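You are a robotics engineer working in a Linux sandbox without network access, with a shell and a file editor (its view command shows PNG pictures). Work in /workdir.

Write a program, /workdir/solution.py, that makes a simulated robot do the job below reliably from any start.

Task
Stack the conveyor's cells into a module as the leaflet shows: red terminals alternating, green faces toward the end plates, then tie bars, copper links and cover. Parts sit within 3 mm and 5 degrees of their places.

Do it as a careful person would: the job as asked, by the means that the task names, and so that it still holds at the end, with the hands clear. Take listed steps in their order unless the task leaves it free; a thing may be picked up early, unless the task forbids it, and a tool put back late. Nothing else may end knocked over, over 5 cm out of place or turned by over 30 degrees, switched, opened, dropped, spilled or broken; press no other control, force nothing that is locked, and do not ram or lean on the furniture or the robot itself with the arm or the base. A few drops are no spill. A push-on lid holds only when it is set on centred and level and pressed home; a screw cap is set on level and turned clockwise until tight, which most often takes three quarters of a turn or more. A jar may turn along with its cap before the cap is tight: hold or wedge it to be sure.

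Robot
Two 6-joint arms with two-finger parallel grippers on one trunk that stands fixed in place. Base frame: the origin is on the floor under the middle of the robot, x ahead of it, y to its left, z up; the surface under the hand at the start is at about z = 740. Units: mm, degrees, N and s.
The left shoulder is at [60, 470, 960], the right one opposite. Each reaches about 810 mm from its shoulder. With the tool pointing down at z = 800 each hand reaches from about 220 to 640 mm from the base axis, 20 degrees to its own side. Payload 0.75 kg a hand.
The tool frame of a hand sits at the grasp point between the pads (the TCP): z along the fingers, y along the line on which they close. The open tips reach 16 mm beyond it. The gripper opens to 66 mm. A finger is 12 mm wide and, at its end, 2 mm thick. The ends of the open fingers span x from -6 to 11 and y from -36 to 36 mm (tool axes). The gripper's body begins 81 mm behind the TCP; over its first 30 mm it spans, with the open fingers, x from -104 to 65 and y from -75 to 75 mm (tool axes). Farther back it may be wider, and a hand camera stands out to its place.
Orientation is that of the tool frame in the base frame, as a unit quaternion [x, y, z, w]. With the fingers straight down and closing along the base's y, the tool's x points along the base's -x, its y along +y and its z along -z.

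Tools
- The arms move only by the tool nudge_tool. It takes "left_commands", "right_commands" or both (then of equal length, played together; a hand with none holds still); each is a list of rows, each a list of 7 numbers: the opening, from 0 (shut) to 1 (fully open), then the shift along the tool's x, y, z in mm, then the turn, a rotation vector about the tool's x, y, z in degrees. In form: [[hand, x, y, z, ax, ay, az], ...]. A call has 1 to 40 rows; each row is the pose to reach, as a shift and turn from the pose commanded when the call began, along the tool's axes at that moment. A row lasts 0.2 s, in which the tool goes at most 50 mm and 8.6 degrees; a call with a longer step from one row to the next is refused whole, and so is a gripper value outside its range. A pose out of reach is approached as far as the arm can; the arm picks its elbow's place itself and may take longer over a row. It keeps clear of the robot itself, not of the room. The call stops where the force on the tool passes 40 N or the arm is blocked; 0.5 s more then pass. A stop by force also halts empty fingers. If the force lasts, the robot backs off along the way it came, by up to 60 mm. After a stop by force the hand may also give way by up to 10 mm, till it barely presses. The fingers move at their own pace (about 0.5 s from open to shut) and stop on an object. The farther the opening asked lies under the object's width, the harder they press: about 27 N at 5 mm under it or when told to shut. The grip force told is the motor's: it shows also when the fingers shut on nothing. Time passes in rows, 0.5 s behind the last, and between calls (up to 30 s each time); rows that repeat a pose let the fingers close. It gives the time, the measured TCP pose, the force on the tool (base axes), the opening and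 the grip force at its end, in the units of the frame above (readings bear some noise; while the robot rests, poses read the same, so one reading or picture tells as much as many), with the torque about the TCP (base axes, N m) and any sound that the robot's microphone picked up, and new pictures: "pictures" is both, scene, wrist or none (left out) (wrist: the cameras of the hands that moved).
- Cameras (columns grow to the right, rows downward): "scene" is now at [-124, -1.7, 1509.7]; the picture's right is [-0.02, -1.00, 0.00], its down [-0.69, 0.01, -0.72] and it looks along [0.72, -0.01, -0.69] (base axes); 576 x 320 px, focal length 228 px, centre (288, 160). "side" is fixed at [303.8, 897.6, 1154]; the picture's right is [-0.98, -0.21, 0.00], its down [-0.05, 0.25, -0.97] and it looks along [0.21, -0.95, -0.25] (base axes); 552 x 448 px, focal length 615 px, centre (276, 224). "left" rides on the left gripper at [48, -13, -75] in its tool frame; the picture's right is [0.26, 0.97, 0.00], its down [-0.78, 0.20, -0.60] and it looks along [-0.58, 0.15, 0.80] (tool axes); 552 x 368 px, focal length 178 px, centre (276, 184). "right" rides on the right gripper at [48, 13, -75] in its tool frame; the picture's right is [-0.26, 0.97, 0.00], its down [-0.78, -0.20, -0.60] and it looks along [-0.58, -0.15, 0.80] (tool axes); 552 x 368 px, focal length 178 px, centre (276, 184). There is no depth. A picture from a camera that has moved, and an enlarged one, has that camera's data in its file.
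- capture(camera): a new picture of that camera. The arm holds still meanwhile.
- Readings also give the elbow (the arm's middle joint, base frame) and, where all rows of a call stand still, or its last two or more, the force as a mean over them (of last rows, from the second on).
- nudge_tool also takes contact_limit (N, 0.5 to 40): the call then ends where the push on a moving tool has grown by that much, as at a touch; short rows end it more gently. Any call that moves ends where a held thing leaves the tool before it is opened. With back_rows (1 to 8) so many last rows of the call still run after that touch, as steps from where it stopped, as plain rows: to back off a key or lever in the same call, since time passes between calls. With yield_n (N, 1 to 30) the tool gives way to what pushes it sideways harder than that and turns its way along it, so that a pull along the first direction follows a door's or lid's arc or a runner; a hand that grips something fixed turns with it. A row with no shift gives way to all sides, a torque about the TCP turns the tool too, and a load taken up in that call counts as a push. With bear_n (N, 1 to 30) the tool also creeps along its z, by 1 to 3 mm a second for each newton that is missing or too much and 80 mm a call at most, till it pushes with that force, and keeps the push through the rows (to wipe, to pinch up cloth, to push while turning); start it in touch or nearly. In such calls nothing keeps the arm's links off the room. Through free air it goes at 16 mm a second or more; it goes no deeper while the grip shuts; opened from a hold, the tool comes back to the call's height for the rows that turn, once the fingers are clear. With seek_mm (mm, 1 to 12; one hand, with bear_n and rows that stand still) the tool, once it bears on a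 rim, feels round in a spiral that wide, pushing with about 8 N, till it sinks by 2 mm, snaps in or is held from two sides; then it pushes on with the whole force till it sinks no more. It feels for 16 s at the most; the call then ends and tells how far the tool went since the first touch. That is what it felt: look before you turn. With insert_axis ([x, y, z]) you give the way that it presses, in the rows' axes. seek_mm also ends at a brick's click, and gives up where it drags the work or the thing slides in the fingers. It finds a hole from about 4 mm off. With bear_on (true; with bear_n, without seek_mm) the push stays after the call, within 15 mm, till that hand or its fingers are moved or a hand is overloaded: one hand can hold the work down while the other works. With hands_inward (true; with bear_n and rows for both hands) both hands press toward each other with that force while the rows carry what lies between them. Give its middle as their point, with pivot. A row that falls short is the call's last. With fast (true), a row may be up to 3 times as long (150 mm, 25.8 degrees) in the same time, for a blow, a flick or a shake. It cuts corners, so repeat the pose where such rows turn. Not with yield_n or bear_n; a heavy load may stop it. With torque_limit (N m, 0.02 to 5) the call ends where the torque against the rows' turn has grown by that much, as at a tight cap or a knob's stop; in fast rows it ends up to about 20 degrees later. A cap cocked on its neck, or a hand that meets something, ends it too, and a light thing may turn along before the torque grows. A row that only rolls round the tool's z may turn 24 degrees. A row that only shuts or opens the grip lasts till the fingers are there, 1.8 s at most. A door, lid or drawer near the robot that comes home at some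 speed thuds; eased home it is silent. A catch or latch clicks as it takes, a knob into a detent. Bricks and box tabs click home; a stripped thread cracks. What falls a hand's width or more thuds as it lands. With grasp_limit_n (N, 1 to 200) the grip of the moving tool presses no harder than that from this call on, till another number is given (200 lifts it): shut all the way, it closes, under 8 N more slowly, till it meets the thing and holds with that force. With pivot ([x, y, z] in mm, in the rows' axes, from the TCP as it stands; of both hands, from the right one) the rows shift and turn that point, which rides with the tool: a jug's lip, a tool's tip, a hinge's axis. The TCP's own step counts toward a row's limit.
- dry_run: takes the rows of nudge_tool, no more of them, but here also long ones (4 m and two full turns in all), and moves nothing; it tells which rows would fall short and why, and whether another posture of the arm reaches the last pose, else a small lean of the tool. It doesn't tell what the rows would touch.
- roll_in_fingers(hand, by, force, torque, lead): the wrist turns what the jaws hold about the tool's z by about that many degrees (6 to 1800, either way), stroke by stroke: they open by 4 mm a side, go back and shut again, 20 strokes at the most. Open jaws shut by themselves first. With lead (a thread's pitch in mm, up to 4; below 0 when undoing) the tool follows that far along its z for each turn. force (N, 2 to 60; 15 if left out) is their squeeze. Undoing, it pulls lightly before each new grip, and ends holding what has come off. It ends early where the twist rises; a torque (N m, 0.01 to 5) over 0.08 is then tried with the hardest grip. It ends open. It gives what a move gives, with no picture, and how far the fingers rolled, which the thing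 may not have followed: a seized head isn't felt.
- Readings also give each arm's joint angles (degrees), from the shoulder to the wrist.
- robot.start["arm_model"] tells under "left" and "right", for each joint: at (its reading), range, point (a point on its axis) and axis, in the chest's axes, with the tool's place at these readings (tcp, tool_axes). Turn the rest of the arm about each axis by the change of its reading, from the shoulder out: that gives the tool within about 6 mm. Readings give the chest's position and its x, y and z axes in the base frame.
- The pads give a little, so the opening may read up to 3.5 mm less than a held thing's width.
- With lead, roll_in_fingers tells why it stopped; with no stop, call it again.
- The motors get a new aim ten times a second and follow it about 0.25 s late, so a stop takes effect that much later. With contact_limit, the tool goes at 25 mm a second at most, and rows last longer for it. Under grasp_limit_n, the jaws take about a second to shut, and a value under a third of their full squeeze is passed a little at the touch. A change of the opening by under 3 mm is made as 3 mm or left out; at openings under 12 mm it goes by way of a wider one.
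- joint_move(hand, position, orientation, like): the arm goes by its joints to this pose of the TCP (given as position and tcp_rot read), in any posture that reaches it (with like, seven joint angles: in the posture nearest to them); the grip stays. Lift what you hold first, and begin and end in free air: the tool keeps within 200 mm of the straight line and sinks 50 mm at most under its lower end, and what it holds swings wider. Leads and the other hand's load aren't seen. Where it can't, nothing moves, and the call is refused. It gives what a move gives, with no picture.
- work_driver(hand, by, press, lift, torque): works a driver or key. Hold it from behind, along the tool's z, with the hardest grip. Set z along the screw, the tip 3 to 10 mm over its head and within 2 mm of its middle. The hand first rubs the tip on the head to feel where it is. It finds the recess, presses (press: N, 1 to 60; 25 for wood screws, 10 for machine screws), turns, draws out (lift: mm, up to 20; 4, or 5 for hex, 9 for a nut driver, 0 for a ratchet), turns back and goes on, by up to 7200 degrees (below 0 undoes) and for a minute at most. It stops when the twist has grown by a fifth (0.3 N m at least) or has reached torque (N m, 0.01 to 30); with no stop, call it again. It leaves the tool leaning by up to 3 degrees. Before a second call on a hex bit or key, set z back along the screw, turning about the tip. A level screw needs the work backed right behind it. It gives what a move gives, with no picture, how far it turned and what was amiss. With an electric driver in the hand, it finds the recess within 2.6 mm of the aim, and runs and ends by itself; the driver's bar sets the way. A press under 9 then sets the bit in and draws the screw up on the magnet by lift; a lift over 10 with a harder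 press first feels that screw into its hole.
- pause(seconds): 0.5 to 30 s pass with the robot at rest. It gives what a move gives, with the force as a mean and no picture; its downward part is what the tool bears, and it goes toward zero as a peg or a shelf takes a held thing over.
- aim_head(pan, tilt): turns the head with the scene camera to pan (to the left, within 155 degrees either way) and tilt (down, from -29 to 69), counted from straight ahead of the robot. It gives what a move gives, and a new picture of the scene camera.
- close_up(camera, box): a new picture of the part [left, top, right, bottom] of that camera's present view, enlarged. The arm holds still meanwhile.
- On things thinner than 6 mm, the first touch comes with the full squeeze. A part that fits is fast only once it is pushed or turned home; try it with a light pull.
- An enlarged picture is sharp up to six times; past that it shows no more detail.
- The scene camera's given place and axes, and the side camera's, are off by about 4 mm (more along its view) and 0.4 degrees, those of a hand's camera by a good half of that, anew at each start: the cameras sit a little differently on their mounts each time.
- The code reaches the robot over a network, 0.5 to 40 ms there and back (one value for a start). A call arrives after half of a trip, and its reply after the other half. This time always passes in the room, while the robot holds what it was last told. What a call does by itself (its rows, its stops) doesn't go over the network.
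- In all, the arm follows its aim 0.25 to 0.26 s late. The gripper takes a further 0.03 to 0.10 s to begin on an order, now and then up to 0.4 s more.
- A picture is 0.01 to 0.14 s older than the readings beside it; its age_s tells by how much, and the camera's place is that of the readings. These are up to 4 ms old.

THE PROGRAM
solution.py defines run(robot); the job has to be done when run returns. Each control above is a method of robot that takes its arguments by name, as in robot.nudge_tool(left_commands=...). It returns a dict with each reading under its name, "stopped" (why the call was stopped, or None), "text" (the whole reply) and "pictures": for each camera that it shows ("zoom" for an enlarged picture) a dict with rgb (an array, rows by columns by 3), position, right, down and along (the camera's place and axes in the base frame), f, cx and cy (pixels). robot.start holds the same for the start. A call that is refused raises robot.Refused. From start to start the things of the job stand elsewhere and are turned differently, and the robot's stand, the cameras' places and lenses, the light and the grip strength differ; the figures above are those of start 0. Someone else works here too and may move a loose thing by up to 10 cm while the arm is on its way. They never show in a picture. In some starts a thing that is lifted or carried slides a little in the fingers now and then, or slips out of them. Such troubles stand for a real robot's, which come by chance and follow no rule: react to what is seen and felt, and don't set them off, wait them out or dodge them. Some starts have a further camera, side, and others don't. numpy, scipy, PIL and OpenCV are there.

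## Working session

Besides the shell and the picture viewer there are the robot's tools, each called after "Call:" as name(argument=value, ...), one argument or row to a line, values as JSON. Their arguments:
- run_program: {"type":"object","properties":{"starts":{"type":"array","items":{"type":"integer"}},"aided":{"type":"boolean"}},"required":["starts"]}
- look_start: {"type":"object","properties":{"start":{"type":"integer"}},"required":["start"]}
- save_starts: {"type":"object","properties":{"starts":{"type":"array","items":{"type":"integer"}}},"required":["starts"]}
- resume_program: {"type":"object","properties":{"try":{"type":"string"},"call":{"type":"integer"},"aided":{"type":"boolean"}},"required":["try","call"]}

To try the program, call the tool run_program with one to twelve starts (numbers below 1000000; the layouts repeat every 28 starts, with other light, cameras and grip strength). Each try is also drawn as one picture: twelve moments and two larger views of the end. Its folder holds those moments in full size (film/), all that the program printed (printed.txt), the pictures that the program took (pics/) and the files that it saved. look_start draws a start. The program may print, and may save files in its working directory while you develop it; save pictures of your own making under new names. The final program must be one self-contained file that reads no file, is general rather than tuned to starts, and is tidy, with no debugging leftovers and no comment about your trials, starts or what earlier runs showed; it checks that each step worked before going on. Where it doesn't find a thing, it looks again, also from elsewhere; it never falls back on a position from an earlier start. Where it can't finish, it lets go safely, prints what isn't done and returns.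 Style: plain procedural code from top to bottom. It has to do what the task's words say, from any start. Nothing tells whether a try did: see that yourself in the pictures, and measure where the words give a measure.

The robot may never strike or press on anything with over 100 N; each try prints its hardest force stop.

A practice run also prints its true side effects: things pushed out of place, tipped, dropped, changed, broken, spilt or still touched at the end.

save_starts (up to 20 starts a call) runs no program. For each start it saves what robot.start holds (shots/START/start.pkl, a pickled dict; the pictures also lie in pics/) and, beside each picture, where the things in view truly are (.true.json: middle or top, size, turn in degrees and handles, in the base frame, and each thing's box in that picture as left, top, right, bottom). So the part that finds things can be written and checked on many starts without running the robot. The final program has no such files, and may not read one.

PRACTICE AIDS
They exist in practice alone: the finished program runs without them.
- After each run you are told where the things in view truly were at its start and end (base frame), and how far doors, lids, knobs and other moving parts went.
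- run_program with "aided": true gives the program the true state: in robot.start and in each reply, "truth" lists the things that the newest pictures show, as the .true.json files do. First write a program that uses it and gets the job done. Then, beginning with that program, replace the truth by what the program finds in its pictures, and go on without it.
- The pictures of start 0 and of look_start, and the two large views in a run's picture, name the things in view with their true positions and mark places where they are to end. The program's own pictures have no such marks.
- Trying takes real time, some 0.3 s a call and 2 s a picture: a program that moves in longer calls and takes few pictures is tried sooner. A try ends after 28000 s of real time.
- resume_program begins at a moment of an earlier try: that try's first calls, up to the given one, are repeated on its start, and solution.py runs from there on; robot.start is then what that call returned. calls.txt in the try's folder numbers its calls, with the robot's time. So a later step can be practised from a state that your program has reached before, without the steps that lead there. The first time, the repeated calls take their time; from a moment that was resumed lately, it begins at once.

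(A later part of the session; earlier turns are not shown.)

View /workdir/tmp/m.png

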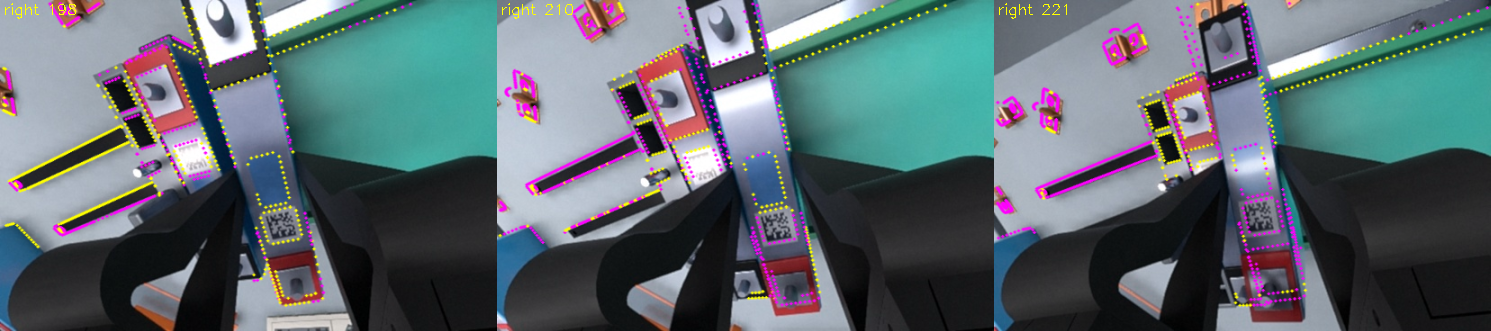

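```bash
cd /workdir && ls && cat mk && wc -l vis.py models.py arm.py see.py move.py plan.py hand.py find.py job.py harness.py 2>/dev/null; ls runs | tail -20
```

```text
arm.py
ba0.py
ba1.py
build.py
cal1.py
cal2.py
dev.py
dry.py
exp_a.py
exp_b.py
exp_c.py
exp_d.py
fake.py
find.py
g2.py
g_base.py
g_cell.py
g_parts.py
hand.py
harness.py
job.py
kin.py
lint.py
mk
models.py
mont.py
move.py
offline.py
pics
plan.py
plot.py
runs
see.py
shots
sim_plan.py
solution.py
start0
sub.py
t1.py
t2.py
tmp
util.py
vis.py
#!/bin/sh
python3 build.py "$@" vis.py models.py arm.py see.py move.py plan.py hand.py find.py job.py
  243 vis.py
  106 models.py
   52 arm.py
   90 see.py
  221 move.py
  195 plan.py
  205 hand.py
  120 find.py
  148 job.py
   56 harness.py
 1436 total
022_start1
022_start12
022_start13
022_start15
022_start19
022_start2
022_start21
022_start24
022_start26
022_start4
022_start6
022_start7
023_start0
023_start3
023_start4
023_start5
024_start0
024_start3
024_start4
024_start5
```

```bash
cd /workdir && cat vis.py models.py
```

```text
from itertools import product
from types import SimpleNamespace

import cv2
import numpy as np
from scipy.optimize import least_squares
from scipy.spatial.transform import Rotation

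X, Y, Z = np.eye(3)

def turn(vector):
    """Rotation matrix of a rotation vector in degrees."""
    return Rotation.from_rotvec(np.asarray(vector, float), degrees=True).as_matrix()

def rotvec(matrix):
    return Rotation.from_matrix(matrix).as_rotvec(degrees=True)

def pose(position=(0, 0, 0), rotation=np.eye(3)):
    T = np.zeros(np.broadcast_shapes(np.shape(position)[:-1], np.shape(rotation)[:-2]) + (4, 4))
    T[..., :3, :3], T[..., :3, 3], T[..., 3, 3] = rotation, position, 1
    return T

def lifted(T, rise):
    return pose(np.multiply.outer(rise, Z)) @ T

def inv(T):
    return pose(-T[:3, :3].T @ T[:3, 3], T[:3, :3].T)

def apply(T, points):
    return np.asarray(points, float) @ T[:3, :3].T + T[:3, 3]

def moved(T, step):
    """T shifted by step[:3] and turned about its own origin by step[3:], both in base axes."""
    return pose(T[:3, 3] + step[:3], turn(step[3:]) @ T[:3, :3])

def difference(A, B):
    """The step that moves B to A."""
    return np.r_[A[:3, 3] - B[:3, 3], rotvec(A[:3, :3] @ B[:3, :3].T)]

def lever(arm):
    """Maps a step about one point to the same step about the point that lies `arm` from it."""
    A = np.eye(6)
    A[:3, 3:] = np.cross(np.eye(3), arm).T * np.pi / 180
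    return A

def unit(v):
    v = np.asarray(v, float)
    return v / np.maximum(np.linalg.norm(v, axis=-1, keepdims=True), 1e-9)

def project(pic, points):
    local = apply(inv(pic['pose']), points)
    return pic['centre'] + pic['f'] * local[..., :2] / np.maximum(local[..., 2:], 1e-3)

def rays(pic, pixels):
    flat = (np.asarray(pixels, float) - pic['centre']) / pic['f']
    return np.concatenate([flat, np.ones(flat.shape[:-1] + (1,))], -1) @ pic['pose'][:3, :3].T

def on_level(pic, pixels, z):
    d, eye = rays(pic, pixels), pic['pose'][:3, 3]
    return eye + d * ((z - eye[2]) / d[..., 2:])

def as_picture(p):
    axes = np.stack([p['right'], p['down'], p['along']], 1)
    u, _, v = np.linalg.svd(axes)
    return {'rgb': p['rgb'], 'f': p['f'], 'centre': np.array([p['cx'], p['cy']]) - 0.5, 'pose': pose(p['position'], u @ v),
            'smooth': cv2.GaussianBlur(p['rgb'].astype(np.float32), (0, 0), 0.8)}

# Edge samples are rows of: point, tangent, outward direction, the normals of the two faces, colour step, weight.
ANY = (0, 0, 0)

def line(a, b, out, normal1, normal2, colour, spacing, weight=1.0, margin=1.0):
    a, b = np.array(a, float), np.array(b, float)
    length = np.linalg.norm(b - a)
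    count = max(int(round((length - 2 * margin) / spacing)), 1)
    at = margin + (np.arange(count) + 0.5) / count * (length - 2 * margin)
    rest = np.r_[unit(b - a), unit(out), normal1, normal2, unit(colour), weight]
    return np.c_[a + at[:, None] * unit(b - a), np.tile(rest, (count, 1))]

def box(lo, hi, colour, spacing, bevel=0.0, weight=1.0, foot=False):
    """The edges of a box; those round its foot only if asked for."""
    ends, rows = np.array([lo, hi], float), []
    for k in range(3):
        i, j = (k + 1) % 3, (k + 2) % 3
        for si in (0, 1):
            for sj in (0, 1):
                n1, n2 = np.eye(3)[i] * (2 * si - 1), np.eye(3)[j] * (2 * sj - 1)
                if foot or min(n1[2], n2[2]) >= 0:
                    a = np.zeros(3)
                    a[i], a[j], a[k] = ends[si, i], ends[sj, j], ends[0, k]
                    a -= 0.3 * bevel * (n1 + n2)
                    rows.append(line(a, a + np.eye(3)[k] * (ends[1, k] - ends[0, k]), n1 + n2, n1, n2, colour, spacing, weight, 1 + bevel))
    return np.vstack(rows)

def patch(corners, normal, colour, spacing, weight=1.0):
    """The outline of a flat convex patch of colour."""
    corners, rows = np.array(corners, float), []
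    for a, b in zip(corners, np.roll(corners, -1, 0)):
        out = np.cross(b - a, normal)
        rows.append(line(a, b, out * np.sign(out @ (a - corners.mean(0))), normal, normal, colour, spacing, weight))
    return np.vstack(rows)

def rectangle(x0, x1, y0, y1, z, colour, spacing, weight=1.0):
    return patch([(x0, y0, z), (x1, y0, z), (x1, y1, z), (x0, y1, z)], Z, colour, spacing, weight)

def ring(centre, radius, colour, count=16, weight=1.0, normal=Z, across=X):
    a = np.arange(count)[:, None] * 2 * np.pi / count
    out = np.cos(a) * across + np.sin(a) * np.cross(normal, across)
    return np.c_[centre + radius * out, np.cross(normal, out), out, np.tile(np.r_[normal, normal, unit(colour), weight], (count, 1))]

def hole(centre, radius, depth, colour, count=16, weight=1.0):
    """The outline of what is seen through an upright hole: parts of its upper and lower rims."""
    rows = []
    for z, up in ((0, Z), (-depth, -Z)):
        rim = ring(np.array(centre, float) + z * Z, radius, colour, count, weight)
        rim[:, 6:9] *= -1
        rim[:, 9:12], rim[:, 12:15] = up, rim[:, 6:9]
        rows.append(rim)
    return np.vstack(rows)

def rod(base, radius, height, colour, spacing, axis=Z, across=X, weight=1.0, sides=24):
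    """The flanks of a round rod."""
    rows, step = [], 2 * np.pi / sides
    radial = lambda a: np.cos(a) * across + np.sin(a) * np.cross(axis, across)
    for a in np.arange(sides) * step:
        start = np.array(base, float) + radius * radial(a)
        rows.append(line(start, start + height * axis, radial(a), radial(a - step / 2), radial(a + step / 2), colour, spacing, weight))
    return np.vstack(rows)

def placed(edges, T):
    out = edges.copy()
    out[:, :15] = (edges[:, :15].reshape(-1, 3) @ T[:3, :3].T).reshape(-1, 15)
    out[:, :3] += T[:3, 3]
    return out

def hidden(eye, points, solids):
    """Which points lie behind one of the solids, each a pose with an array of boxes."""
    blocked = np.zeros(len(points), bool)
    for T, boxes in solids:
        start = apply(inv(T), eye)
        way = apply(inv(T), points) - start
        way[np.abs(way) < 1e-9] = 1e-9
        t = (np.asarray(boxes, float)[None] - start) / way[:, None, None]
        enter, leave = t.min(2).max(2), t.max(2).min(2)
        blocked |= ((enter < leave) & (enter < 1) & (leave > 0)).any(1)
    return blocked

def visible_edges(pic, edges, T, solids):
    """Picks the edge samples in view; gives their rows, pixels, outward normals and sensitivity to a step of T."""
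    e, eye = placed(edges, T), pic['pose'][:3, 3]
    view = unit(eye - e[:, :3])
    face1, face2 = (view * e[:, 9:12]).sum(1), (view * e[:, 12:15]).sum(1)
    flat = (e[:, 9:12] * e[:, 12:15]).sum(1) > 0.999
    keep = np.where(flat, face1 > 0.2, face1 * face2 < 0) & (np.abs((view * e[:, 3:6]).sum(1)) < 0.96)
    uv, size = project(pic, e[:, :3]), np.array(pic['rgb'].shape[1::-1])
    keep &= (uv > 3).all(1) & (uv < size - 4).all(1) & (-view @ pic['pose'][:3, 2] > 0.1)
    index = np.flatnonzero(keep)
    if 'mask' in pic:
        index = index[~pic['mask'][uv[index, 1].astype(int), uv[index, 0].astype(int)]]
    index = index[~hidden(eye, e[index, :3] + 0.9 * e[index, 6:9] + 0.6 * view[index], solids)]
    e, uv = e[index], uv[index]
    along = unit(project(pic, e[:, :3] + 0.1 * e[:, 3:6]) - uv)
    normal = along[:, ::-1] * [1, -1]
    normal *= np.sign((normal * (project(pic, e[:, :3] + 0.1 * e[:, 6:9]) - uv)).sum(1))[:, None]
    local = apply(inv(pic['pose']), e[:, :3])
    slope = np.c_[normal, -(normal * local[:, :2]).sum(1) / local[:, 2]] * (pic['f'] / local[:, 2:]) @ pic['pose'][:3, :3].T
    return index, uv, normal, np.c_[slope, np.cross(e[:, :3] - T[:3, 3], slope) * np.pi / 180]

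def edge_strength(pic, uv, normal, colour, reach):
    """How well the colour step of each sample shows at each pixel of its normal, from 0 to 1."""
    offsets = np.arange(-reach - 1, reach + 2)[None, :, None]
    def profile(side):
        at = (uv[:, None] + offsets * normal[:, None] + side * (normal[:, ::-1] * [1, -1])[:, None]).astype(np.float32)
        return cv2.remap(pic['smooth'], at[..., 0], at[..., 1], cv2.INTER_LINEAR, borderMode=cv2.BORDER_REPLICATE)
    left, right = profile(-1), profile(1)
    both = left + right
    step, cross = (both[:, :-2] - both[:, 2:]) / 4, (left - right)[:, 1:-1] / 2
    signed = colour.any(1)[:, None]
    value = np.where(signed, np.einsum('nsc,nc->ns', step, colour), np.linalg.norm(step, axis=2))
    value = np.maximum(value - 0.4 * np.where(signed, np.abs(np.einsum('nsc,nc->ns', cross, colour)), np.linalg.norm(cross, axis=2)), 0)
    return value / (value + 6)

def find_edges(pics, edges, T, solids, reach):
    found = []
    for pic in pics:
        index, uv, normal, J = visible_edges(pic, edges, T, solids)
        if len(index):
            found.append((J, edges[index, 18], edge_strength(pic, uv, normal, edges[index, 15:18], reach)))
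    return [np.concatenate(column) for column in zip(*found)] if found else None

def peaks(strength):
    """Strength at the local maxima, 0 elsewhere, and their places to a fraction of a pixel."""
    a, b, c = strength[:, :-2], strength[:, 1:-1], strength[:, 2:]
    top = (b > a) & (b >= c) & (b > 0.2)
    place = np.arange(b.shape[1]) - b.shape[1] // 2 + np.where(top, 0.5 * (a - c) / np.minimum(a - 2 * b + c, -1e-6), 0)
    return np.where(top, b, 0), place

def settle(J, weight, height, place, step, pull, precision, widths):
    """Robust least squares of a step against the nearest strong edges. Gives step, score and information."""
    rows = np.arange(len(J))
    for width in widths:
        miss = place - (J @ step)[:, None]
        merit = height ** 2 * np.exp(-0.5 * (miss / width) ** 2)
        best = merit.argmax(1)
        w = weight * merit[rows, best] / max(width, 1.0) ** 2
        information = (J.T * w) @ J
        step = np.linalg.solve(information + precision, (J.T * w) @ place[rows, best] + precision @ pull)
    near = np.exp(-0.5 * (miss[rows, best] / 1.5) ** 2)
    return step, (weight * height[rows, best] * near).sum(), information, (weight * near * (height[rows, best] > 0)).sum() / weight.sum()

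def fit(pics, model, guess, spread, others=()):
    """Fits a model's pose to the edges in the pictures, near a guess with the covariance `spread`.
    Gives the pose, the share of its edges that were found, and the information that the pictures held."""
    edges, boxes = model.edges, model.boxes
    precision, T = np.linalg.inv(spread), guess
    root = np.linalg.cholesky(spread)
    draws = np.random.default_rng(0).normal(size=(1500, 6)) @ root.T
    for scale in (1.0, 0.3, 0, 0):
        solids = [(T, boxes), *others]
        found = find_edges(pics, edges, T, solids, 6)
        if found is None:
            return guess, 0.0, np.zeros((6, 6))
        J, weight, strength = found
        pull, starts, blur = difference(guess, T), [np.zeros(6)], 1.5
        sway = scale * np.median(np.linalg.norm(J @ root, axis=1))
        if sway > 1.2:
            reach = int(min(3.5 * sway + 6, 120))
            J, weight, strength = find_edges(pics, edges, T, solids, reach)
            blur = max(1.5, sway / 4)
            some = np.arange(0, len(J), len(J) // 400 + 1)
            wide = cv2.dilate(strength[some], np.ones((1, 2 * int(blur / 2) + 1)))
            wide = cv2.GaussianBlur(wide, (0, 1), blur)
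            at = np.clip(np.rint(J[some] @ (scale * draws.T)).astype(int) + reach, 0, 2 * reach)
            score = weight[some] @ np.take_along_axis(wide, at, 1)
            starts += list(scale * draws[np.argsort(-score)[:6]])
        height, place = peaks(strength)
        widths = np.r_[np.geomspace(1.5 * blur, 1.2, 6), 1.0, 1.0]
        results = [settle(J, weight, height, place, s, pull, precision, widths) for s in starts]
        step, _, information, share = max(results, key=lambda r: r[1] - 0.5 * (r[0] - pull) @ precision @ (r[0] - pull))
        T = moved(T, step)
    return T, share, information

def spread(shift, tilt, yaw=None):
    return np.diag(np.r_[np.broadcast_to(shift, 3), tilt, tilt, tilt if yaw is None else yaw] ** 2.0)
from vis import *
DARK, LIGHT, RED, BLUE = (-1, -1, -1), (1, 1, 1), (1, -0.7, -0.7), (-1, -0.1, 0.6)
TEAL, GREEN, COPPER, ORANGE = (-1, 1, 0.6), (-1, 0.3, -0.7), (1, 0, -1), (1, -0.1, -1)
COLOURS = ['red', 'copper', 'teal', 'dark', 'grey', 'olive']
TABLE, BELT, FLOOR, PITCH, PLATE_Y = 740.0, 789.5, 22.0, 26.87, 117.1

def span(sign, a, b):
    return min(sign * a, sign * b), max(sign * a, sign * b)

def base_model():
    """The fixture; its origin lies on the table under the middle of the module."""
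    boxes = [((-101.3, -149.5, 0), (101.3, 178.6, 12)), ((-74, -144.3, 12), (74, 174.5, FLOOR))]
    edges = [box(*boxes[1], TEAL, 5, foot=True)]
    for s in (-1, 1):
        x0, x1 = span(s, 75, 83.2)
        for y0, y1 in ((-PLATE_Y + 13.5, PLATE_Y - 13.5), (PLATE_Y + 13.5, 174.5)):
            boxes.append(((x0, y0, 12), (x1, y1, 34.2)))
            edges.append(box(*boxes[-1], GREEN, 5, 1))
        for y in (-PLATE_Y, PLATE_Y):
            for (x0, x1), y0, y1 in ((span(s, 76.2, 88.4), -13.5, -3.7), (span(s, 76.2, 88.4), 3.7, 13.5), (span(s, 88.4, 96.4), -13.5, 13.5)):
                boxes.append(((x0, y + y0, 12), (x1, y + y1, 61.3)))
                edges.append(box(*boxes[-1], DARK, 3, 1.5))
    for k in range(8):
        y = (k - 3.5) * 26.82
        corners = [(-83.3, y + dy, z) for dy, z in ((-8.1, 16.8), (8.1, 16.8), (8.1, 31.7), (-8.1, 31.7))]
        edges.append(patch(corners, -X, (0.3, -1, -0.1) if k % 2 else (1, -0.6, -0.2), 3, 0.6 if k % 2 else 1))
    return np.vstack(edges), np.array(boxes)

def cell_model():
    """Origin under the middle, x toward the red terminal; a green face is on the side of +y."""
    boxes = [((-73.8, -13.25, 0), (73.8, 13.25, 91.2))]
    edges = [box(*boxes[0], BLUE, 5, 0.8, 0.7, foot=True),
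             rectangle(14.3, 32.2, -8.7, 8.7, 91.2, (1, 1, 0.3), 2.5), rectangle(-11.8, 11.8, -7, 7, 91.2, (-1, 0, 0.5), 2.5)]
    for s in (-1, 1):
        x0, x1 = span(s, 39.8, 72.1)
        boxes += [((x0, -12, 91.2), (x1, 12, 94)), ((56 * s - 9.4, -8.85, 94), (56 * s + 9.4, 8.85, 95.5)),
                  ((56 * s - 2.9, -2.9, 95.5), (56 * s + 2.9, 2.9, 103.5))]
        edges += [box(*boxes[-3], RED if s > 0 else DARK, 2.5, 0.5, foot=True),
                  box(*boxes[-2], (-0.2, 1, 1) if s > 0 else LIGHT, 2.5, 0.3, foot=True),
                  line((-39, 12.45 * s, 91.2), (39, 12.45 * s, 91.2), s * Y, Z, Z, (1, 0.4, 0.3), 2.5)]
    return np.vstack(edges), np.array(boxes)

def plate_model():
    """Origin under the middle, x along it."""
    boxes = [((-74, -9, 0), (74, 9, 92)), ((74, -3, 0), (86, 3, 60)), ((-86, -3, 0), (-74, 3, 60)), ((-11.3, -3.9, 92), (11.3, 3.9, 124))]
    edges = [box(*boxes[0], ANY, 5, 0.3, 0.7, True), box(*boxes[1], ANY, 4, 1, 0.7, True), box(*boxes[2], ANY, 4, 1, 0.7, True), box(*boxes[3], ANY, 2.5, 2, 0.7)]
    for s in (-1, 1):
        boxes.append(((26 * s - 2.6, -2.6, 92), (26 * s + 2.6, 2.6, 108)))
        edges += [rod((26 * s, 0, 92), 2.9, 14, ANY, 3, weight=0.5), ring(np.array((0, 3.9 * s, 112)), 3.15, DARK, 12, normal=s * Y),
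                  rectangle(37 * s, 53 * s, -6, 6, 92, DARK, 2), rectangle(56 * s, 70 * s, -6, 6, 92, DARK, 2),
                  line((-74, 9 * s, 92), (74, 9 * s, 92), s * Y, Z, Z, ANY, 5, 0.7)]
    return np.vstack(edges), np.array(boxes)

def bar_model():
    boxes = [((-128, -7.8, 0), (128, 7.8, 10))]
    edges = [box(*boxes[0], DARK, 3, foot=True)] + [ring(np.array((s * 117.2, 0, 10)), 4, ANY, weight=0.5) for s in (-1, 1)]
    return np.vstack(edges), np.array(boxes)

def link_model():
    sheet = box((-24.5, -10, 0), (24.5, 10, 1.6), COPPER, 1.5, 0.3, foot=True)
    edges = [sheet[np.abs(sheet[:, 0]) > 5]]
    for s in (-1, 1):
        arch = ring(np.array((0, 10 * s, 5.4)), 5, COPPER, 24, normal=s * Y)
        arch = arch[arch[:, 2] > 5.5]
        arch[:, 12:15], arch[:, 6:9] = arch[:, 6:9], unit(arch[:, 6:9] + s * Y)
        edges += [hole((13.45 * s, 0, 1.6), 4.5, 1.6, COPPER, 24), arch]
    return np.vstack(edges), np.array([((-4.8, -10, 0), (4.8, 10, 8)), ((-3, -10, 0), (3, 10, 10))])

def cover_model():
    boxes = [((-40.4, -9.2, 23.6), (40.4, 9.2, 42))]
    edges = [box(*boxes[0], ORANGE, 3, 2, foot=True), box((-133.9, -76.2, 22.5), (133.9, 76.2, 23.6), ORANGE, 5, foot=True),
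             rectangle(-130.3, 130.3, -72.6, 72.6, 23.6, (-1, 0.1, 1), 5)]
    for s in (-1, 1):
        for u in (-1, 1):
            (x0, x1), (y0, y1) = span(s, 110.9, 124.5), span(u, 40.4, 76.3)
            boxes.append(((x0, y0, 0), (x1, y1, 21)))
            edges.append(box(*boxes[-1], ORANGE, 3, 0.5, 0.7, True))
    return np.vstack(edges), np.array(boxes)

def marks(colour, weight, xs, ys, zs):
    """Points of a part that show a colour, or with a negative weight must not show it."""
    points = list(product(xs, ys, zs))
    return [(*point, COLOURS.index(colour), weight / len(points)) for point in points]

def kind(name, model, share, yaws, *groups):
    """A kind of part. A true fit finds at least `share` of its edges; a search starts from the first of its marks."""
    return SimpleNamespace(name=name, edges=model[0], boxes=model[1], share=share, yaws=yaws, marks=np.vstack(groups))

BASE = kind('base', base_model(), 0.55, np.arange(-30, 31, 3),
            marks('teal', 1, (0, -50, 66), (15, -136, -60, 90, 166), [FLOOR]),
            marks('teal', -1, (0, -50, 66), (-154, 186), [FLOOR]), marks('teal', -1, (-88, 100), (-60, 15, 90), [FLOOR]))
CELL = kind('cell', cell_model(), 0.45, np.arange(0, 360, 5),
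            marks('red', 0.5, (69, 43), (0, -9, 9), [93.5]), marks('dark', 0.5, (-69, -43), (0, -9, 9), [93.5]),
            marks('dark', -1, (-30, -15, 0), (-6, 6), [91.2]), marks('red', -1, (30, 0, -30), [0], [91.2]))
PLATE = kind('end plate', plate_model(), 0.65, np.arange(0, 360, 4),
             marks('dark', 0.5, (63, 45, -45, -63), [0], [92]), marks('grey', 0.5, (-64, -32, 0, 32, 64), [0], (15, 45, 75)),
             marks('dark', -1, (-15, 15), [0], (80, 92)), marks('grey', -0.3, (-84, 84), [0], (80, 100)))
BAR = kind('tie bar', bar_model(), 0.8, np.arange(0, 180, 2.5),
           marks('dark', 1, (0, -122, -90, -60, -30, 30, 60, 90, 122), [0], [7]),
           marks('dark', -1, (-100, -50, 0, 50, 100), (-17, 17), [5]), marks('dark', -1, (-138, 138), [0], [5]))
LINK = kind('copper link', link_model(), 0.6, np.arange(0, 180, 10),
            marks('copper', 0.2, (0, -6, 6), (0, -6, 6), [3]), marks('copper', 0.8, (-21, -11, 11, 21), (-7, 7), [1.6]),
            marks('copper', -1, (-19, 19), (-16, 16), [1.6]), marks('copper', -1, (-31, 31), (-5, 5), [1.6]))
COVER = kind('cover', cover_model(), 0.6, np.arange(0, 180, 4),
             marks('copper', 0.6, (0, -34, -17, 17, 34), [0], [36]), marks('copper', 0.4, (-118, 118), (-58, 58), [12]),
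             marks('copper', -1, (-56, 56), [0], [30]), marks('copper', -1, (-25, 25), (-35, 35), [24]))
```

```bash
cd /workdir && cat arm.py see.py move.py
```

```text
from vis import *
SIDE = {'left': -1, 'right': 1}
LINKS = np.array([(0, 0, 0), (60, 0, 300), (0, 0, 300), (0, 0, 0), (0, 0, 0), (0, 0, 200)], float)
DOWN = turn(180 * Y)

def shoulder(hand):
    return np.array([60, -470 * SIDE[hand], 960.0])

def chain(hand, q):
    """Tool poses at the joint angles q."""
    T = pose(shoulder(hand))
    for axis, angle, link in zip((SIDE[hand] * Z, Y, Y, SIDE[hand] * Z, Y, SIDE[hand] * Z), np.transpose(q), LINKS):
        T = T @ pose(rotation=turn(np.multiply.outer(angle, axis))) @ pose(link)
    return T

def joints(hand, T):
    """Joint angles for tool poses, with the elbow up."""
    x, y, z = (T[..., :3, 3] - 200 * T[..., :3, 2] - shoulder(hand)).T
    upper, slant = np.hypot(60, 300), np.arctan2(60, 300)
    bend = np.arccos(np.clip((x * x + y * y + z * z - upper ** 2 - 300 ** 2) / (600 * upper), -1, 1))
    swing = np.arctan2(y, x)
    lift = np.arctan2(np.hypot(x, y), z) - np.arctan2(300 * np.sin(bend), upper + 300 * np.cos(bend))
    N = turn(np.multiply.outer(-np.degrees(lift + bend), Y)) @ turn(np.multiply.outer(-np.degrees(swing), Z)) @ T[..., :3, :3]
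    wrist = np.arctan2(N[..., 1, 2], N[..., 0, 2]), np.arccos(np.clip(N[..., 2, 2], -1, 1)), np.arctan2(N[..., 2, 1], -N[..., 2, 0])
    return np.degrees([swing, lift - slant, bend + slant, *wrist]).T * [SIDE[hand], 1, 1, SIDE[hand], 1, SIDE[hand]]

def finger(side, gap):
    """Corners of a finger's cross-sections in the tool frame, from the tip up."""
    return np.array([[(u * width, side * (gap / 2 + y), 16 - up) for u in (-1, 1) for y in (inner, outer)]
                     for up, width, inner, outer in ((0, 6.4, 0, 2.4), (30, 17, 2, 16.5), (52, 25, 4, 24.5), (68, 30, 5, 27), (78, 21, 6, 27))])

def finger_points(gap):
    """Points on both fingers, densest at the tips."""
    points = []
    for side in (-1, 1):
        corners = finger(side, gap).reshape(5, 12)
        for up in (0, 3, 6, 10, 14, 19, 24, 30, 37, 44, 52, 60, 68, 78):
            a, b, c, d = np.reshape([np.interp(up, (0, 30, 52, 68, 78), column) for column in corners.T], (4, 3))
            points += [np.linspace(a, c, 4 + up // 15), np.linspace(b, d, 4 + up // 15), [(a + b) / 2, (c + d) / 2]]
    return np.vstack(points)

def shell(boxes, spacing):
    """Points on the faces of boxes."""
    points = []
    for lo, hi in np.array(boxes, float):
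        grid = np.array(list(product(*(np.linspace(a, b, int((b - a) / spacing) + 2) for a, b in zip(lo, hi)))))
        points.append(grid[((grid == lo) | (grid == hi)).any(1)])
    return np.vstack(points)

HAND_BOXES = np.array([((-22, -75, -100), (22, 75, -72)), ((22, -30, -95), (65, 30, -70)), ((-120, -24, -135), (-45, 24, -89)),
                       ((-45, -35, -170), (35, 35, -100)), ((-45, -45, -245), (45, 45, -170))], float)
HAND_POINTS = shell(HAND_BOXES, 20)
from models import *

def colour_maps(pic):
    """How well each pixel shows each of COLOURS, with the table taken as white."""
    if 'maps' not in pic:
        some = pic['smooth'][::4, ::4].reshape(-1, 3)
        some = some[(np.ptp(some, axis=1) < 0.3 * some.max(1)) & (some.max(1) > 60)]
        white = np.median(some[some.sum(1) >= np.median(some.sum(1))], 0) if len(some) > 50 else np.full(3, 180.0)
        r, g, b = np.moveaxis(pic['smooth'] / white, 2, 0)
        top = np.maximum.reduce([r, g, b]) + 0.05

        def above(value, level, soft=0.1):
            return np.clip((value - level) / soft + 0.5, 0, 1)
        warm, pale = (g - b) / top, 1 - above((top - 0.05 - np.minimum.reduce([r, g, b])) / top, 0.3)
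        pic['maps'] = np.stack([above((r - g) / top, 0.3) * (1 - above(warm, 0.12)),
                                above((r - b) / top, 0.24) * above(warm, 0.06, 0.06) * above((r - g) / top, 0.08),
                                above((g - r) / top, 0.3) * above(b / g.clip(0.1), 0.75) * above(warm, -0.03),
                                1 - above(top, 0.36, 0.12), above(top, 0.33) * (1 - above(top, 0.72, 0.2)) * pale,
                                above(warm, 0.08) * above(r / g.clip(0.1), 0.65)], 2)
        if 'mask' in pic:
            pic['maps'][pic['mask']] = 0
    return pic['maps']

def colour_at(pics, points, colour):
    """The strength of a colour at points in space, by the picture that shows it best."""
    best = 0
    for pic in pics:
        maps, uv = colour_maps(pic), np.rint(project(pic, points)).astype(int)
        inside = ((uv >= 0) & (uv < maps.shape[1::-1])).all(-1)
        best = np.maximum(best, inside * maps[uv[..., 1] * inside, uv[..., 0] * inside, colour])
    return best

def doubt(pic, T):
    """Covariance of where a thing at T appears, from that of the camera's pose."""
    A = lever(T[:3, 3] - pic['pose'][:3, 3])
    return A @ pic['doubt'] @ A.T

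def candidates(pics, kind, level, area, count, others):
    """Upright poses on a level, within an area (lowest and highest corner), at which the kind's marks show best."""
    anchor, seeds = kind.marks[0, :3], []
    for pic in pics:
        rows, columns = np.nonzero(colour_maps(pic)[..., int(kind.marks[0, 3])] > 0.5)
        pixels = np.c_[columns, rows]
        seeds.append(on_level(pic, pixels[rays(pic, pixels)[:, 2] < -0.2], level + anchor[2]))
    seeds = np.vstack(seeds)
    seeds = seeds[((seeds[:, :2] > area[0]) & (seeds[:, :2] < area[1])).all(1)]
    seeds = seeds[np.unique(np.rint(seeds[:, :2] / 4) @ [1, 1000], return_index=True)[1]]
    seeds = seeds[~hidden(pics[0]['pose'][:3, 3], seeds, [(T, boxes + [[-2], [2]]) for T, boxes in others])]
    found = []
    for yaw in kind.yaws:
        R = turn(yaw * Z)
        score = colour_at(pics, seeds[:, None] + (kind.marks[:, :3] - anchor) @ R.T, kind.marks[:, 3].astype(int)) @ kind.marks[:, 4]
        found.append(np.c_[score, seeds - R @ anchor, np.full(len(seeds), yaw)][score > 0.35])
    found, best = np.vstack(found), []
    while len(found) and len(best) < count:
        top = found[found[:, 0].argmax()]
        best.append((top[0], pose(top[1:4], turn(top[4] * Z))))
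        found = found[(np.linalg.norm(found[:, 1:3] - top[1:3], axis=1) > 14) | (np.abs(np.sin(np.radians(found[:, 4] - top[4]))) > 0.4)]
    return best

def part(kind, T, merit=0):
    return SimpleNamespace(kind=kind, pose=T, merit=merit, fixed=False, olive=0, green=False, failures=[])

def upright(T, level):
    return pose(np.r_[T[:2, 3], level], turn(np.degrees(np.arctan2(T[1, 0], T[0, 0])) * Z))

def solids(things):
    return [(thing.pose, thing.kind.boxes) for thing in things]

def apart_from(things, *left_out):
    return [thing for thing in things if not any(thing is other for other in left_out)]

def same(kind, A, B):
    """Whether two poses of a kind overlap too much to be two things."""
    return (np.abs(apply(inv(A), B[:3, 3])[:2]) < np.maximum(kind.edges[:, :2].max(0) * [1.2, 1.5], 14)).all()

def detect(pics, kind, level, area, count, known=()):
    """Up to `count` new things of a kind that the pictures show, the surest first."""
    results, others = [], solids(known)
    for score, guess in candidates(pics, kind, level, area, 2 * count + 4, others):
        if any(thing.kind is kind and same(kind, thing.pose, guess) for thing in known):
            continue
        T, share, information = fit(pics, kind, guess, doubt(pics[0], guess) + spread((4, 4, 0.5), 0.1, 1.5 * (kind.yaws[1] - kind.yaws[0]) ** 0.7), others)
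        if share > kind.share:
            results.append(part(kind, upright(T, level), score * share))
    things = []
    for thing in sorted(results, key=lambda thing: -thing.merit):
        if thing.merit > 0.25 and not any(same(kind, other.pose, thing.pose) for other in things):
            things.append(thing)
    return things[:count]
from arm import *
from see import *
PLAY = np.array([0.17, 0.8, 0.5, 0.2, 0.27, 0.2])
SAG = np.array([0, -1.2, -0.25, 0, -0.15, 0])
JITTER = np.array([0.1, 0.13, 0.2, 0.13, 0.2, 0.13])
GIVE = np.array([0, 0.0095, 0.01, 0.02, 0.02, 0])
SUBSETS = np.array(list(product((0, 1), repeat=6)))[1:]
LOWEST, HIGHEST, LEANS = np.array([-167, -80, 34, -167, 14, -167]), np.array([167, 65, 148, 167, 120, 167]), np.arange(-10, 45, 0.2)
MOUNT = {'left': pose((47.7, -12.6, -74.7), turn((-31.14, -23.95, 72.45))), 'right': pose((47.7, 12.6, -74.8), turn((-25.68, -33.35, 100.83)))}
ERRORS = np.r_[1, 0.7, 0.7, 2.5, 2, 2.5, 2.5, 2.5, 2.5, 0.25, 0.25, 0.25, 6, 6, 5]

def new_arm(name, picture):
    """`error` holds the offsets of the six joints, of the camera's mount and of the shoulder;
    `offset` is what the last picture of the module added to them."""
    return SimpleNamespace(name=name, error=np.zeros(15), spread=np.diag(ERRORS ** 2), offset=pose(), opening=1.0, aim=None,
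                           held=None, grip=None, parked=False, strength=11.0, adrift=False, bias=SAG.copy(),
                           lens={'f': picture['f'], 'centre': picture['centre']})

def note(job, reply):
    for arm in job.arms:
        arm.q = joints(arm.name, pose(reply[arm.name + '_position'], Rotation.from_quat(reply[arm.name + '_tcp_rot']).as_matrix()))
        arm.gap = reply[arm.name + '_finger_gap']
        if arm.held:
            arm.held.pose = tool(arm) @ arm.grip
    job.reply = reply

def tool(arm, q=None, error=None):
    """Where the tool truly is."""
    q, error = arm.q if q is None else q, arm.error if error is None else error
    return arm.offset @ pose(error[12:]) @ chain(arm.name, q + error[:6])

def camera(arm, q=None, error=None):
    error = arm.error if error is None else error
    return tool(arm, q, error) @ moved(MOUNT[arm.name], error[6:12])

def reading_for(arm, T):
    return joints(arm.name, pose(-arm.error[12:]) @ inv(arm.offset) @ T) - arm.error[:6]

def slopes(arm):
    """The tool's step for a degree of each joint."""
    T, *others = tool(arm, arm.q + np.vstack([np.zeros(6), 0.01 * np.eye(6)]))
    return np.array([difference(other, T) / 0.01 for other in others]).T

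def strain(q):
    """Below 0 where the joints have room to spare at these readings; else by how many degrees they lack it."""
    return np.maximum(LOWEST - q, q - HIGHEST).max(-1)

def too_heavy(arm, q, weight):
    """Whether the shoulder, which then still holds and lowers the arm, is too weak to raise it at these readings."""
    _, a, b, roll, bend, _ = np.radians(q).T
    elbow = 60 * np.cos(a) + 300 * np.sin(a)
    wrist = elbow + 300 * np.sin(a + b)
    tip = wrist + 205 * (np.cos(bend) * np.sin(a + b) + np.sin(bend) * np.cos(roll) * np.cos(a + b))
    return (7.85 * elbow + 8.73 * wrist + (2.84 + weight) * tip).T > 1000 * arm.strength

def load(arm):
    return arm.held.kind.weight if arm.held else 0

def centres(arm, path):
    """The commands under which the joints rest at the readings of a path, midway in their friction."""
    rise = [chain(arm.name, path + e)[..., 2, 3] - chain(arm.name, path)[..., 2, 3] for e in np.eye(6)]
    return path + arm.bias + load(arm) * GIVE * np.transpose(rise)

def jump(job, arm, q):
    """Goes to the readings q by the joints; this also fixes the pose that the arm is told. Tells whether it went."""
    if arm.adrift:
        arm.bias, arm.adrift = SAG.copy(), False
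    T = chain(arm.name, centres(arm, q))
    try:
        note(job, job.robot.joint_move(hand=arm.name, position=T[:3, 3].tolist(), orientation=Rotation.from_matrix(T[:3, :3]).as_quat().tolist(),
                                       like=np.insert(q, 2, 0).tolist()))
    except job.robot.Refused:
        arm.aim = chain(arm.name, arm.q) if arm.aim is None else arm.aim
        return False
    arm.aim = T
    return True

def send(job, arm, commands):
    """Plays joint commands as rows, adding rows where a step is too long. Tells whether they ran to their end."""
    aims = [arm.aim]
    for T in chain(arm.name, np.array(commands)):
        step = difference(T, aims[-1])
        parts = int(max(np.linalg.norm(step[:3]) / 49, np.linalg.norm(step[3:]) / 8.4)) + 1
        aims += [moved(aims[-1], step * (k + 1) / parts) for k in range(parts)]
    for first in range(1, len(aims), 40):
        steps = [inv(arm.aim) @ T for T in aims[first:first + 40]]
        rows = [np.r_[arm.opening, step[:3, 3], rotvec(step[:3, :3])].tolist() for step in steps]
        note(job, job.robot.nudge_tool(**{arm.name + '_commands': rows}))
        arm.aim = aims[first + len(rows) - 1]
        arm.adrift |= 'out of reach' in job.reply['text']
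        if job.reply['stopped']:
            print('STOP', tool(arm)[:3, 3], arm.q, arm.gap)  #dbg
            arm.aim, arm.adrift = chain(arm.name, arm.q), True
            return False
    return True

def posture(arm, T, low, high):
    """Readings for a tool pose, leaned about the foot of what is held as far as the reach and the shoulder's bounds demand."""
    pivot = (T @ arm.grip if arm.held else T)[:3, 3]
    q = reading_for(arm, pose(pivot, turn(np.outer(LEANS, unit(np.cross(pivot - shoulder(arm.name), Z))))) @ pose(-pivot) @ T)
    best = q[(np.maximum(strain(q) - 2, 0) + np.abs(np.clip(q[:, 1], low, high) - q[:, 1]) + 0.2 * np.abs(LEANS)).argmin()]
    best[1] = np.clip(best[1], low, high)
    return np.clip(best, LOWEST - 3, HIGHEST + 3)

def straight(arm, start, T, high=90):
    """Readings along the straight way from those at the start to a pose. The shoulder angle stays under `high` if it can."""
    A, path = tool(arm, start), [start]
    step = difference(T, A)
    for share in np.linspace(0, 1, int(np.linalg.norm(step[:3]) / 12) + 2)[1:]:
        low = path[-1][1] if too_heavy(arm, path[-1], load(arm)) else -90
        path.append(posture(arm, moved(A, share * step), low, max(low, high)))

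def paced(arm, path, speed):
    """Readings along a path, one for each row, slow at both ends."""
    T = chain(arm.name, path)
    turns = np.linalg.norm(rotvec(T[1:, :3, :3] @ T[:-1, :3, :3].transpose(0, 2, 1)), axis=1)
    rows = np.r_[0, np.cumsum(np.maximum(np.linalg.norm(np.diff(T[:, :3, 3], axis=0), axis=1) / (0.2 * speed), turns / 7.5))]
    count = int(rows[-1] + min(rows[-1], 2) + 0.98)
    pace = np.minimum(np.minimum(np.arange(count), np.arange(count)[::-1]) + 1, 3)
    return np.transpose([np.interp(np.cumsum(pace) / max(pace.sum(), 1) * rows[-1], rows, column) for column in path.T])

def follow(job, arm, legs, speed, learn=True):
    """Moves along paths of readings, leading each joint by its sag and friction, and lets the joints come to rest."""
    path, before = np.vstack([paced(arm, leg, speed) for leg in legs] + [legs[-1][-1]]), arm.q
    commands, way, anchor, rest = [], np.zeros(6), arm.q, centres(arm, path)
    for q, centre in zip(path, rest):
        going = np.abs(q - anchor) > 0.12
        way, anchor = np.where(going, np.sign(q - anchor), way), np.where(going, q, anchor)
        commands.append(centre + way * PLAY)
    arm.parked = False
    done = send(job, arm, commands + [commands[-1], rest[-1]])
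    LOG.append(('glide', arm.name, before, path[-1], commands[-1], way, arm.q, arm.held and arm.held.kind.name, arm.bias.copy(), job.reply[arm.name + '_force'], learn and done))  #dbg
    if done and learn:
        arm.bias += 0.4 * np.clip(path[-1] - arm.q, -1, 1) * (np.abs(path[-1] - before) > 0.6)
    return done

def glide(job, arm, *goals, speed=80, learn=True, high=90):
    legs = [[arm.q]]
    for T in goals:
        legs.append(straight(arm, legs[-1][-1], T, high))
    return follow(job, arm, legs[1:], speed, learn)

def hunt(job, arm, T, point, tolerance, tries=10):
    """Brings the tool to T in small steps of few joints, till the miss at `point` is within tolerance along each axis.
    A miss in height is counted along the way on which the shoulder alone would lower the point."""
    stuck, A = np.zeros(6), lever(point - T[:3, 3])
    drop = A @ slopes(arm)[:, 1]
    A[:2] -= np.outer(drop[:2] / drop[2], A[2])
    A /= np.array(tolerance)[:, None]
    for attempt in range(tries + 1):
        miss, J = A @ difference(T, tool(arm)), A @ slopes(arm)
        if miss @ miss < 1.5 + 0.2 * attempt or attempt == tries:
            print('  hunt', attempt, miss * tolerance)  #dbg
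            return True
        steps = np.linalg.pinv(J * SUBSETS[:, None]) @ miss * SUBSETS
        cost = ((steps @ J.T - miss) ** 2).sum(1) + SUBSETS @ ((J * JITTER) ** 2).sum(0) + 0.1 * (steps ** 2).sum(1)
        cost[(steps[:, 1] < 0) & too_heavy(arm, arm.q, load(arm)) | (strain(arm.q + steps) > max(4, strain(arm.q)))] = np.inf
        step = steps[cost.argmin()]
        before, rest = arm.q, centres(arm, arm.q + step)
        command = rest + np.sign(step) * (PLAY + stuck * JITTER)
        if not send(job, arm, [command, command, rest]):
            return False
        LOG.append(('hunt', arm.name, before, before + step, command, np.sign(step), arm.q, arm.held and arm.held.kind.name, arm.bias.copy(), job.reply[arm.name + '_force'], True))  #dbg
        stuck = np.where(step != 0, (stuck + 0.5) * (np.abs(arm.q - before) < 0.3 * np.abs(step)), stuck)
        arm.bias += 0.25 * np.clip(before + step - arm.q, -0.6, 0.6)

def set_gap(job, arm, gap):
    arm.opening = gap / 66
    note(job, job.robot.nudge_tool(**{arm.name + '_commands': [[arm.opening, 0, 0, 0, 0, 0, 0]]}))

def close_up(job, name, view, points, margin):
    """An enlarged picture of the part of a camera's view that holds the points."""
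    uv = project(view, points)
    lo, hi = np.maximum(uv.min(0) - margin, 0), np.minimum(uv.max(0) + margin, 2 * view['centre'])
    if (hi - lo < 20).any():
        lo, hi = np.zeros(2), 2 * view['centre']
    return as_picture(job.robot.close_up(camera=name, box=np.r_[lo, hi].round().tolist())['pictures']['zoom'])

def wrist_picture(job, arm, points, margin=20):
    """A picture of the points by the hand's camera, with the fingers masked."""
    eye = camera(arm)
    pic = close_up(job, arm.name, {**arm.lens, 'pose': eye}, points, margin)
    slope = np.array([difference(camera(arm, error=arm.error + 0.1 * e), eye) / 0.1 for e in np.eye(15)]).T
    pic.update(pose=eye, doubt=slope @ arm.spread @ slope.T + spread(1, 0.3))
    mask = np.zeros(pic['rgb'].shape[:2], np.uint8)
    for side in (-1, 1):
        uv = project(pic, apply(tool(arm), finger(side, arm.gap))).clip(-9000, 9000).astype(np.int32)
        for lower, upper in zip(uv, uv[1:]):
            cv2.fillConvexPoly(mask, cv2.convexHull(np.vstack([lower, upper])), 1)
    pic['mask'] = cv2.distanceTransform(1 - mask, cv2.DIST_L2, 3) < 0.025 * pic['f']
    keep(arm.name, pic, q=arm.q, gap=arm.gap, tool=tool(arm), error=arm.error, held=arm.held and (arm.held.kind.name, arm.grip), things=[(t.kind.name, t.pose) for t in job.things])  #dbg
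    return pic

def scene_pictures(job, middles, width):
    """Enlarged pictures by the scene camera, each about `width` mm wide at one of the points."""
    pics, (right, down) = [], job.scene['pose'][:3, :2].T
    for middle in middles:
        pic = close_up(job, 'scene', job.scene, middle + width * np.outer((-1, 1), 0.5 * right + 0.2 * down), 0)
        pic.update(pose=job.scene['pose'], doubt=job.scene['doubt'])
        keep('scene', pic, things=[(t.kind.name, t.pose) for t in job.things])  #dbg
        pics.append(pic)
    return pics

def group(things, origin):
    """Several things as one model about `origin`."""
    edges = np.vstack([placed(thing.kind.edges, inv(origin) @ thing.pose) for thing in things])
    return SimpleNamespace(edges=edges, boxes=np.vstack([np.sort(apply(inv(origin) @ thing.pose, thing.kind.boxes), 1) for thing in things]))

def best_fit(pics, model, guess, cov, others=(), rounds=5):
    """Fits from several starts until two agree on the best pose."""
    results, draws = [], np.random.default_rng(1).normal(size=(rounds, 6)) @ np.linalg.cholesky(cov).T
    for k in range(rounds):
        results.append(fit(pics, model, moved(guess, 0.8 * draws[k] * (k > 0)), cov, others))
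        results.sort(key=lambda result: -result[1])
        if k and results[1][1] > max(0.5, results[0][1] - 0.02):
            break
    return results[0]

def outline(thing):
    return apply(thing.pose, thing.kind.edges[::5, :3])
```

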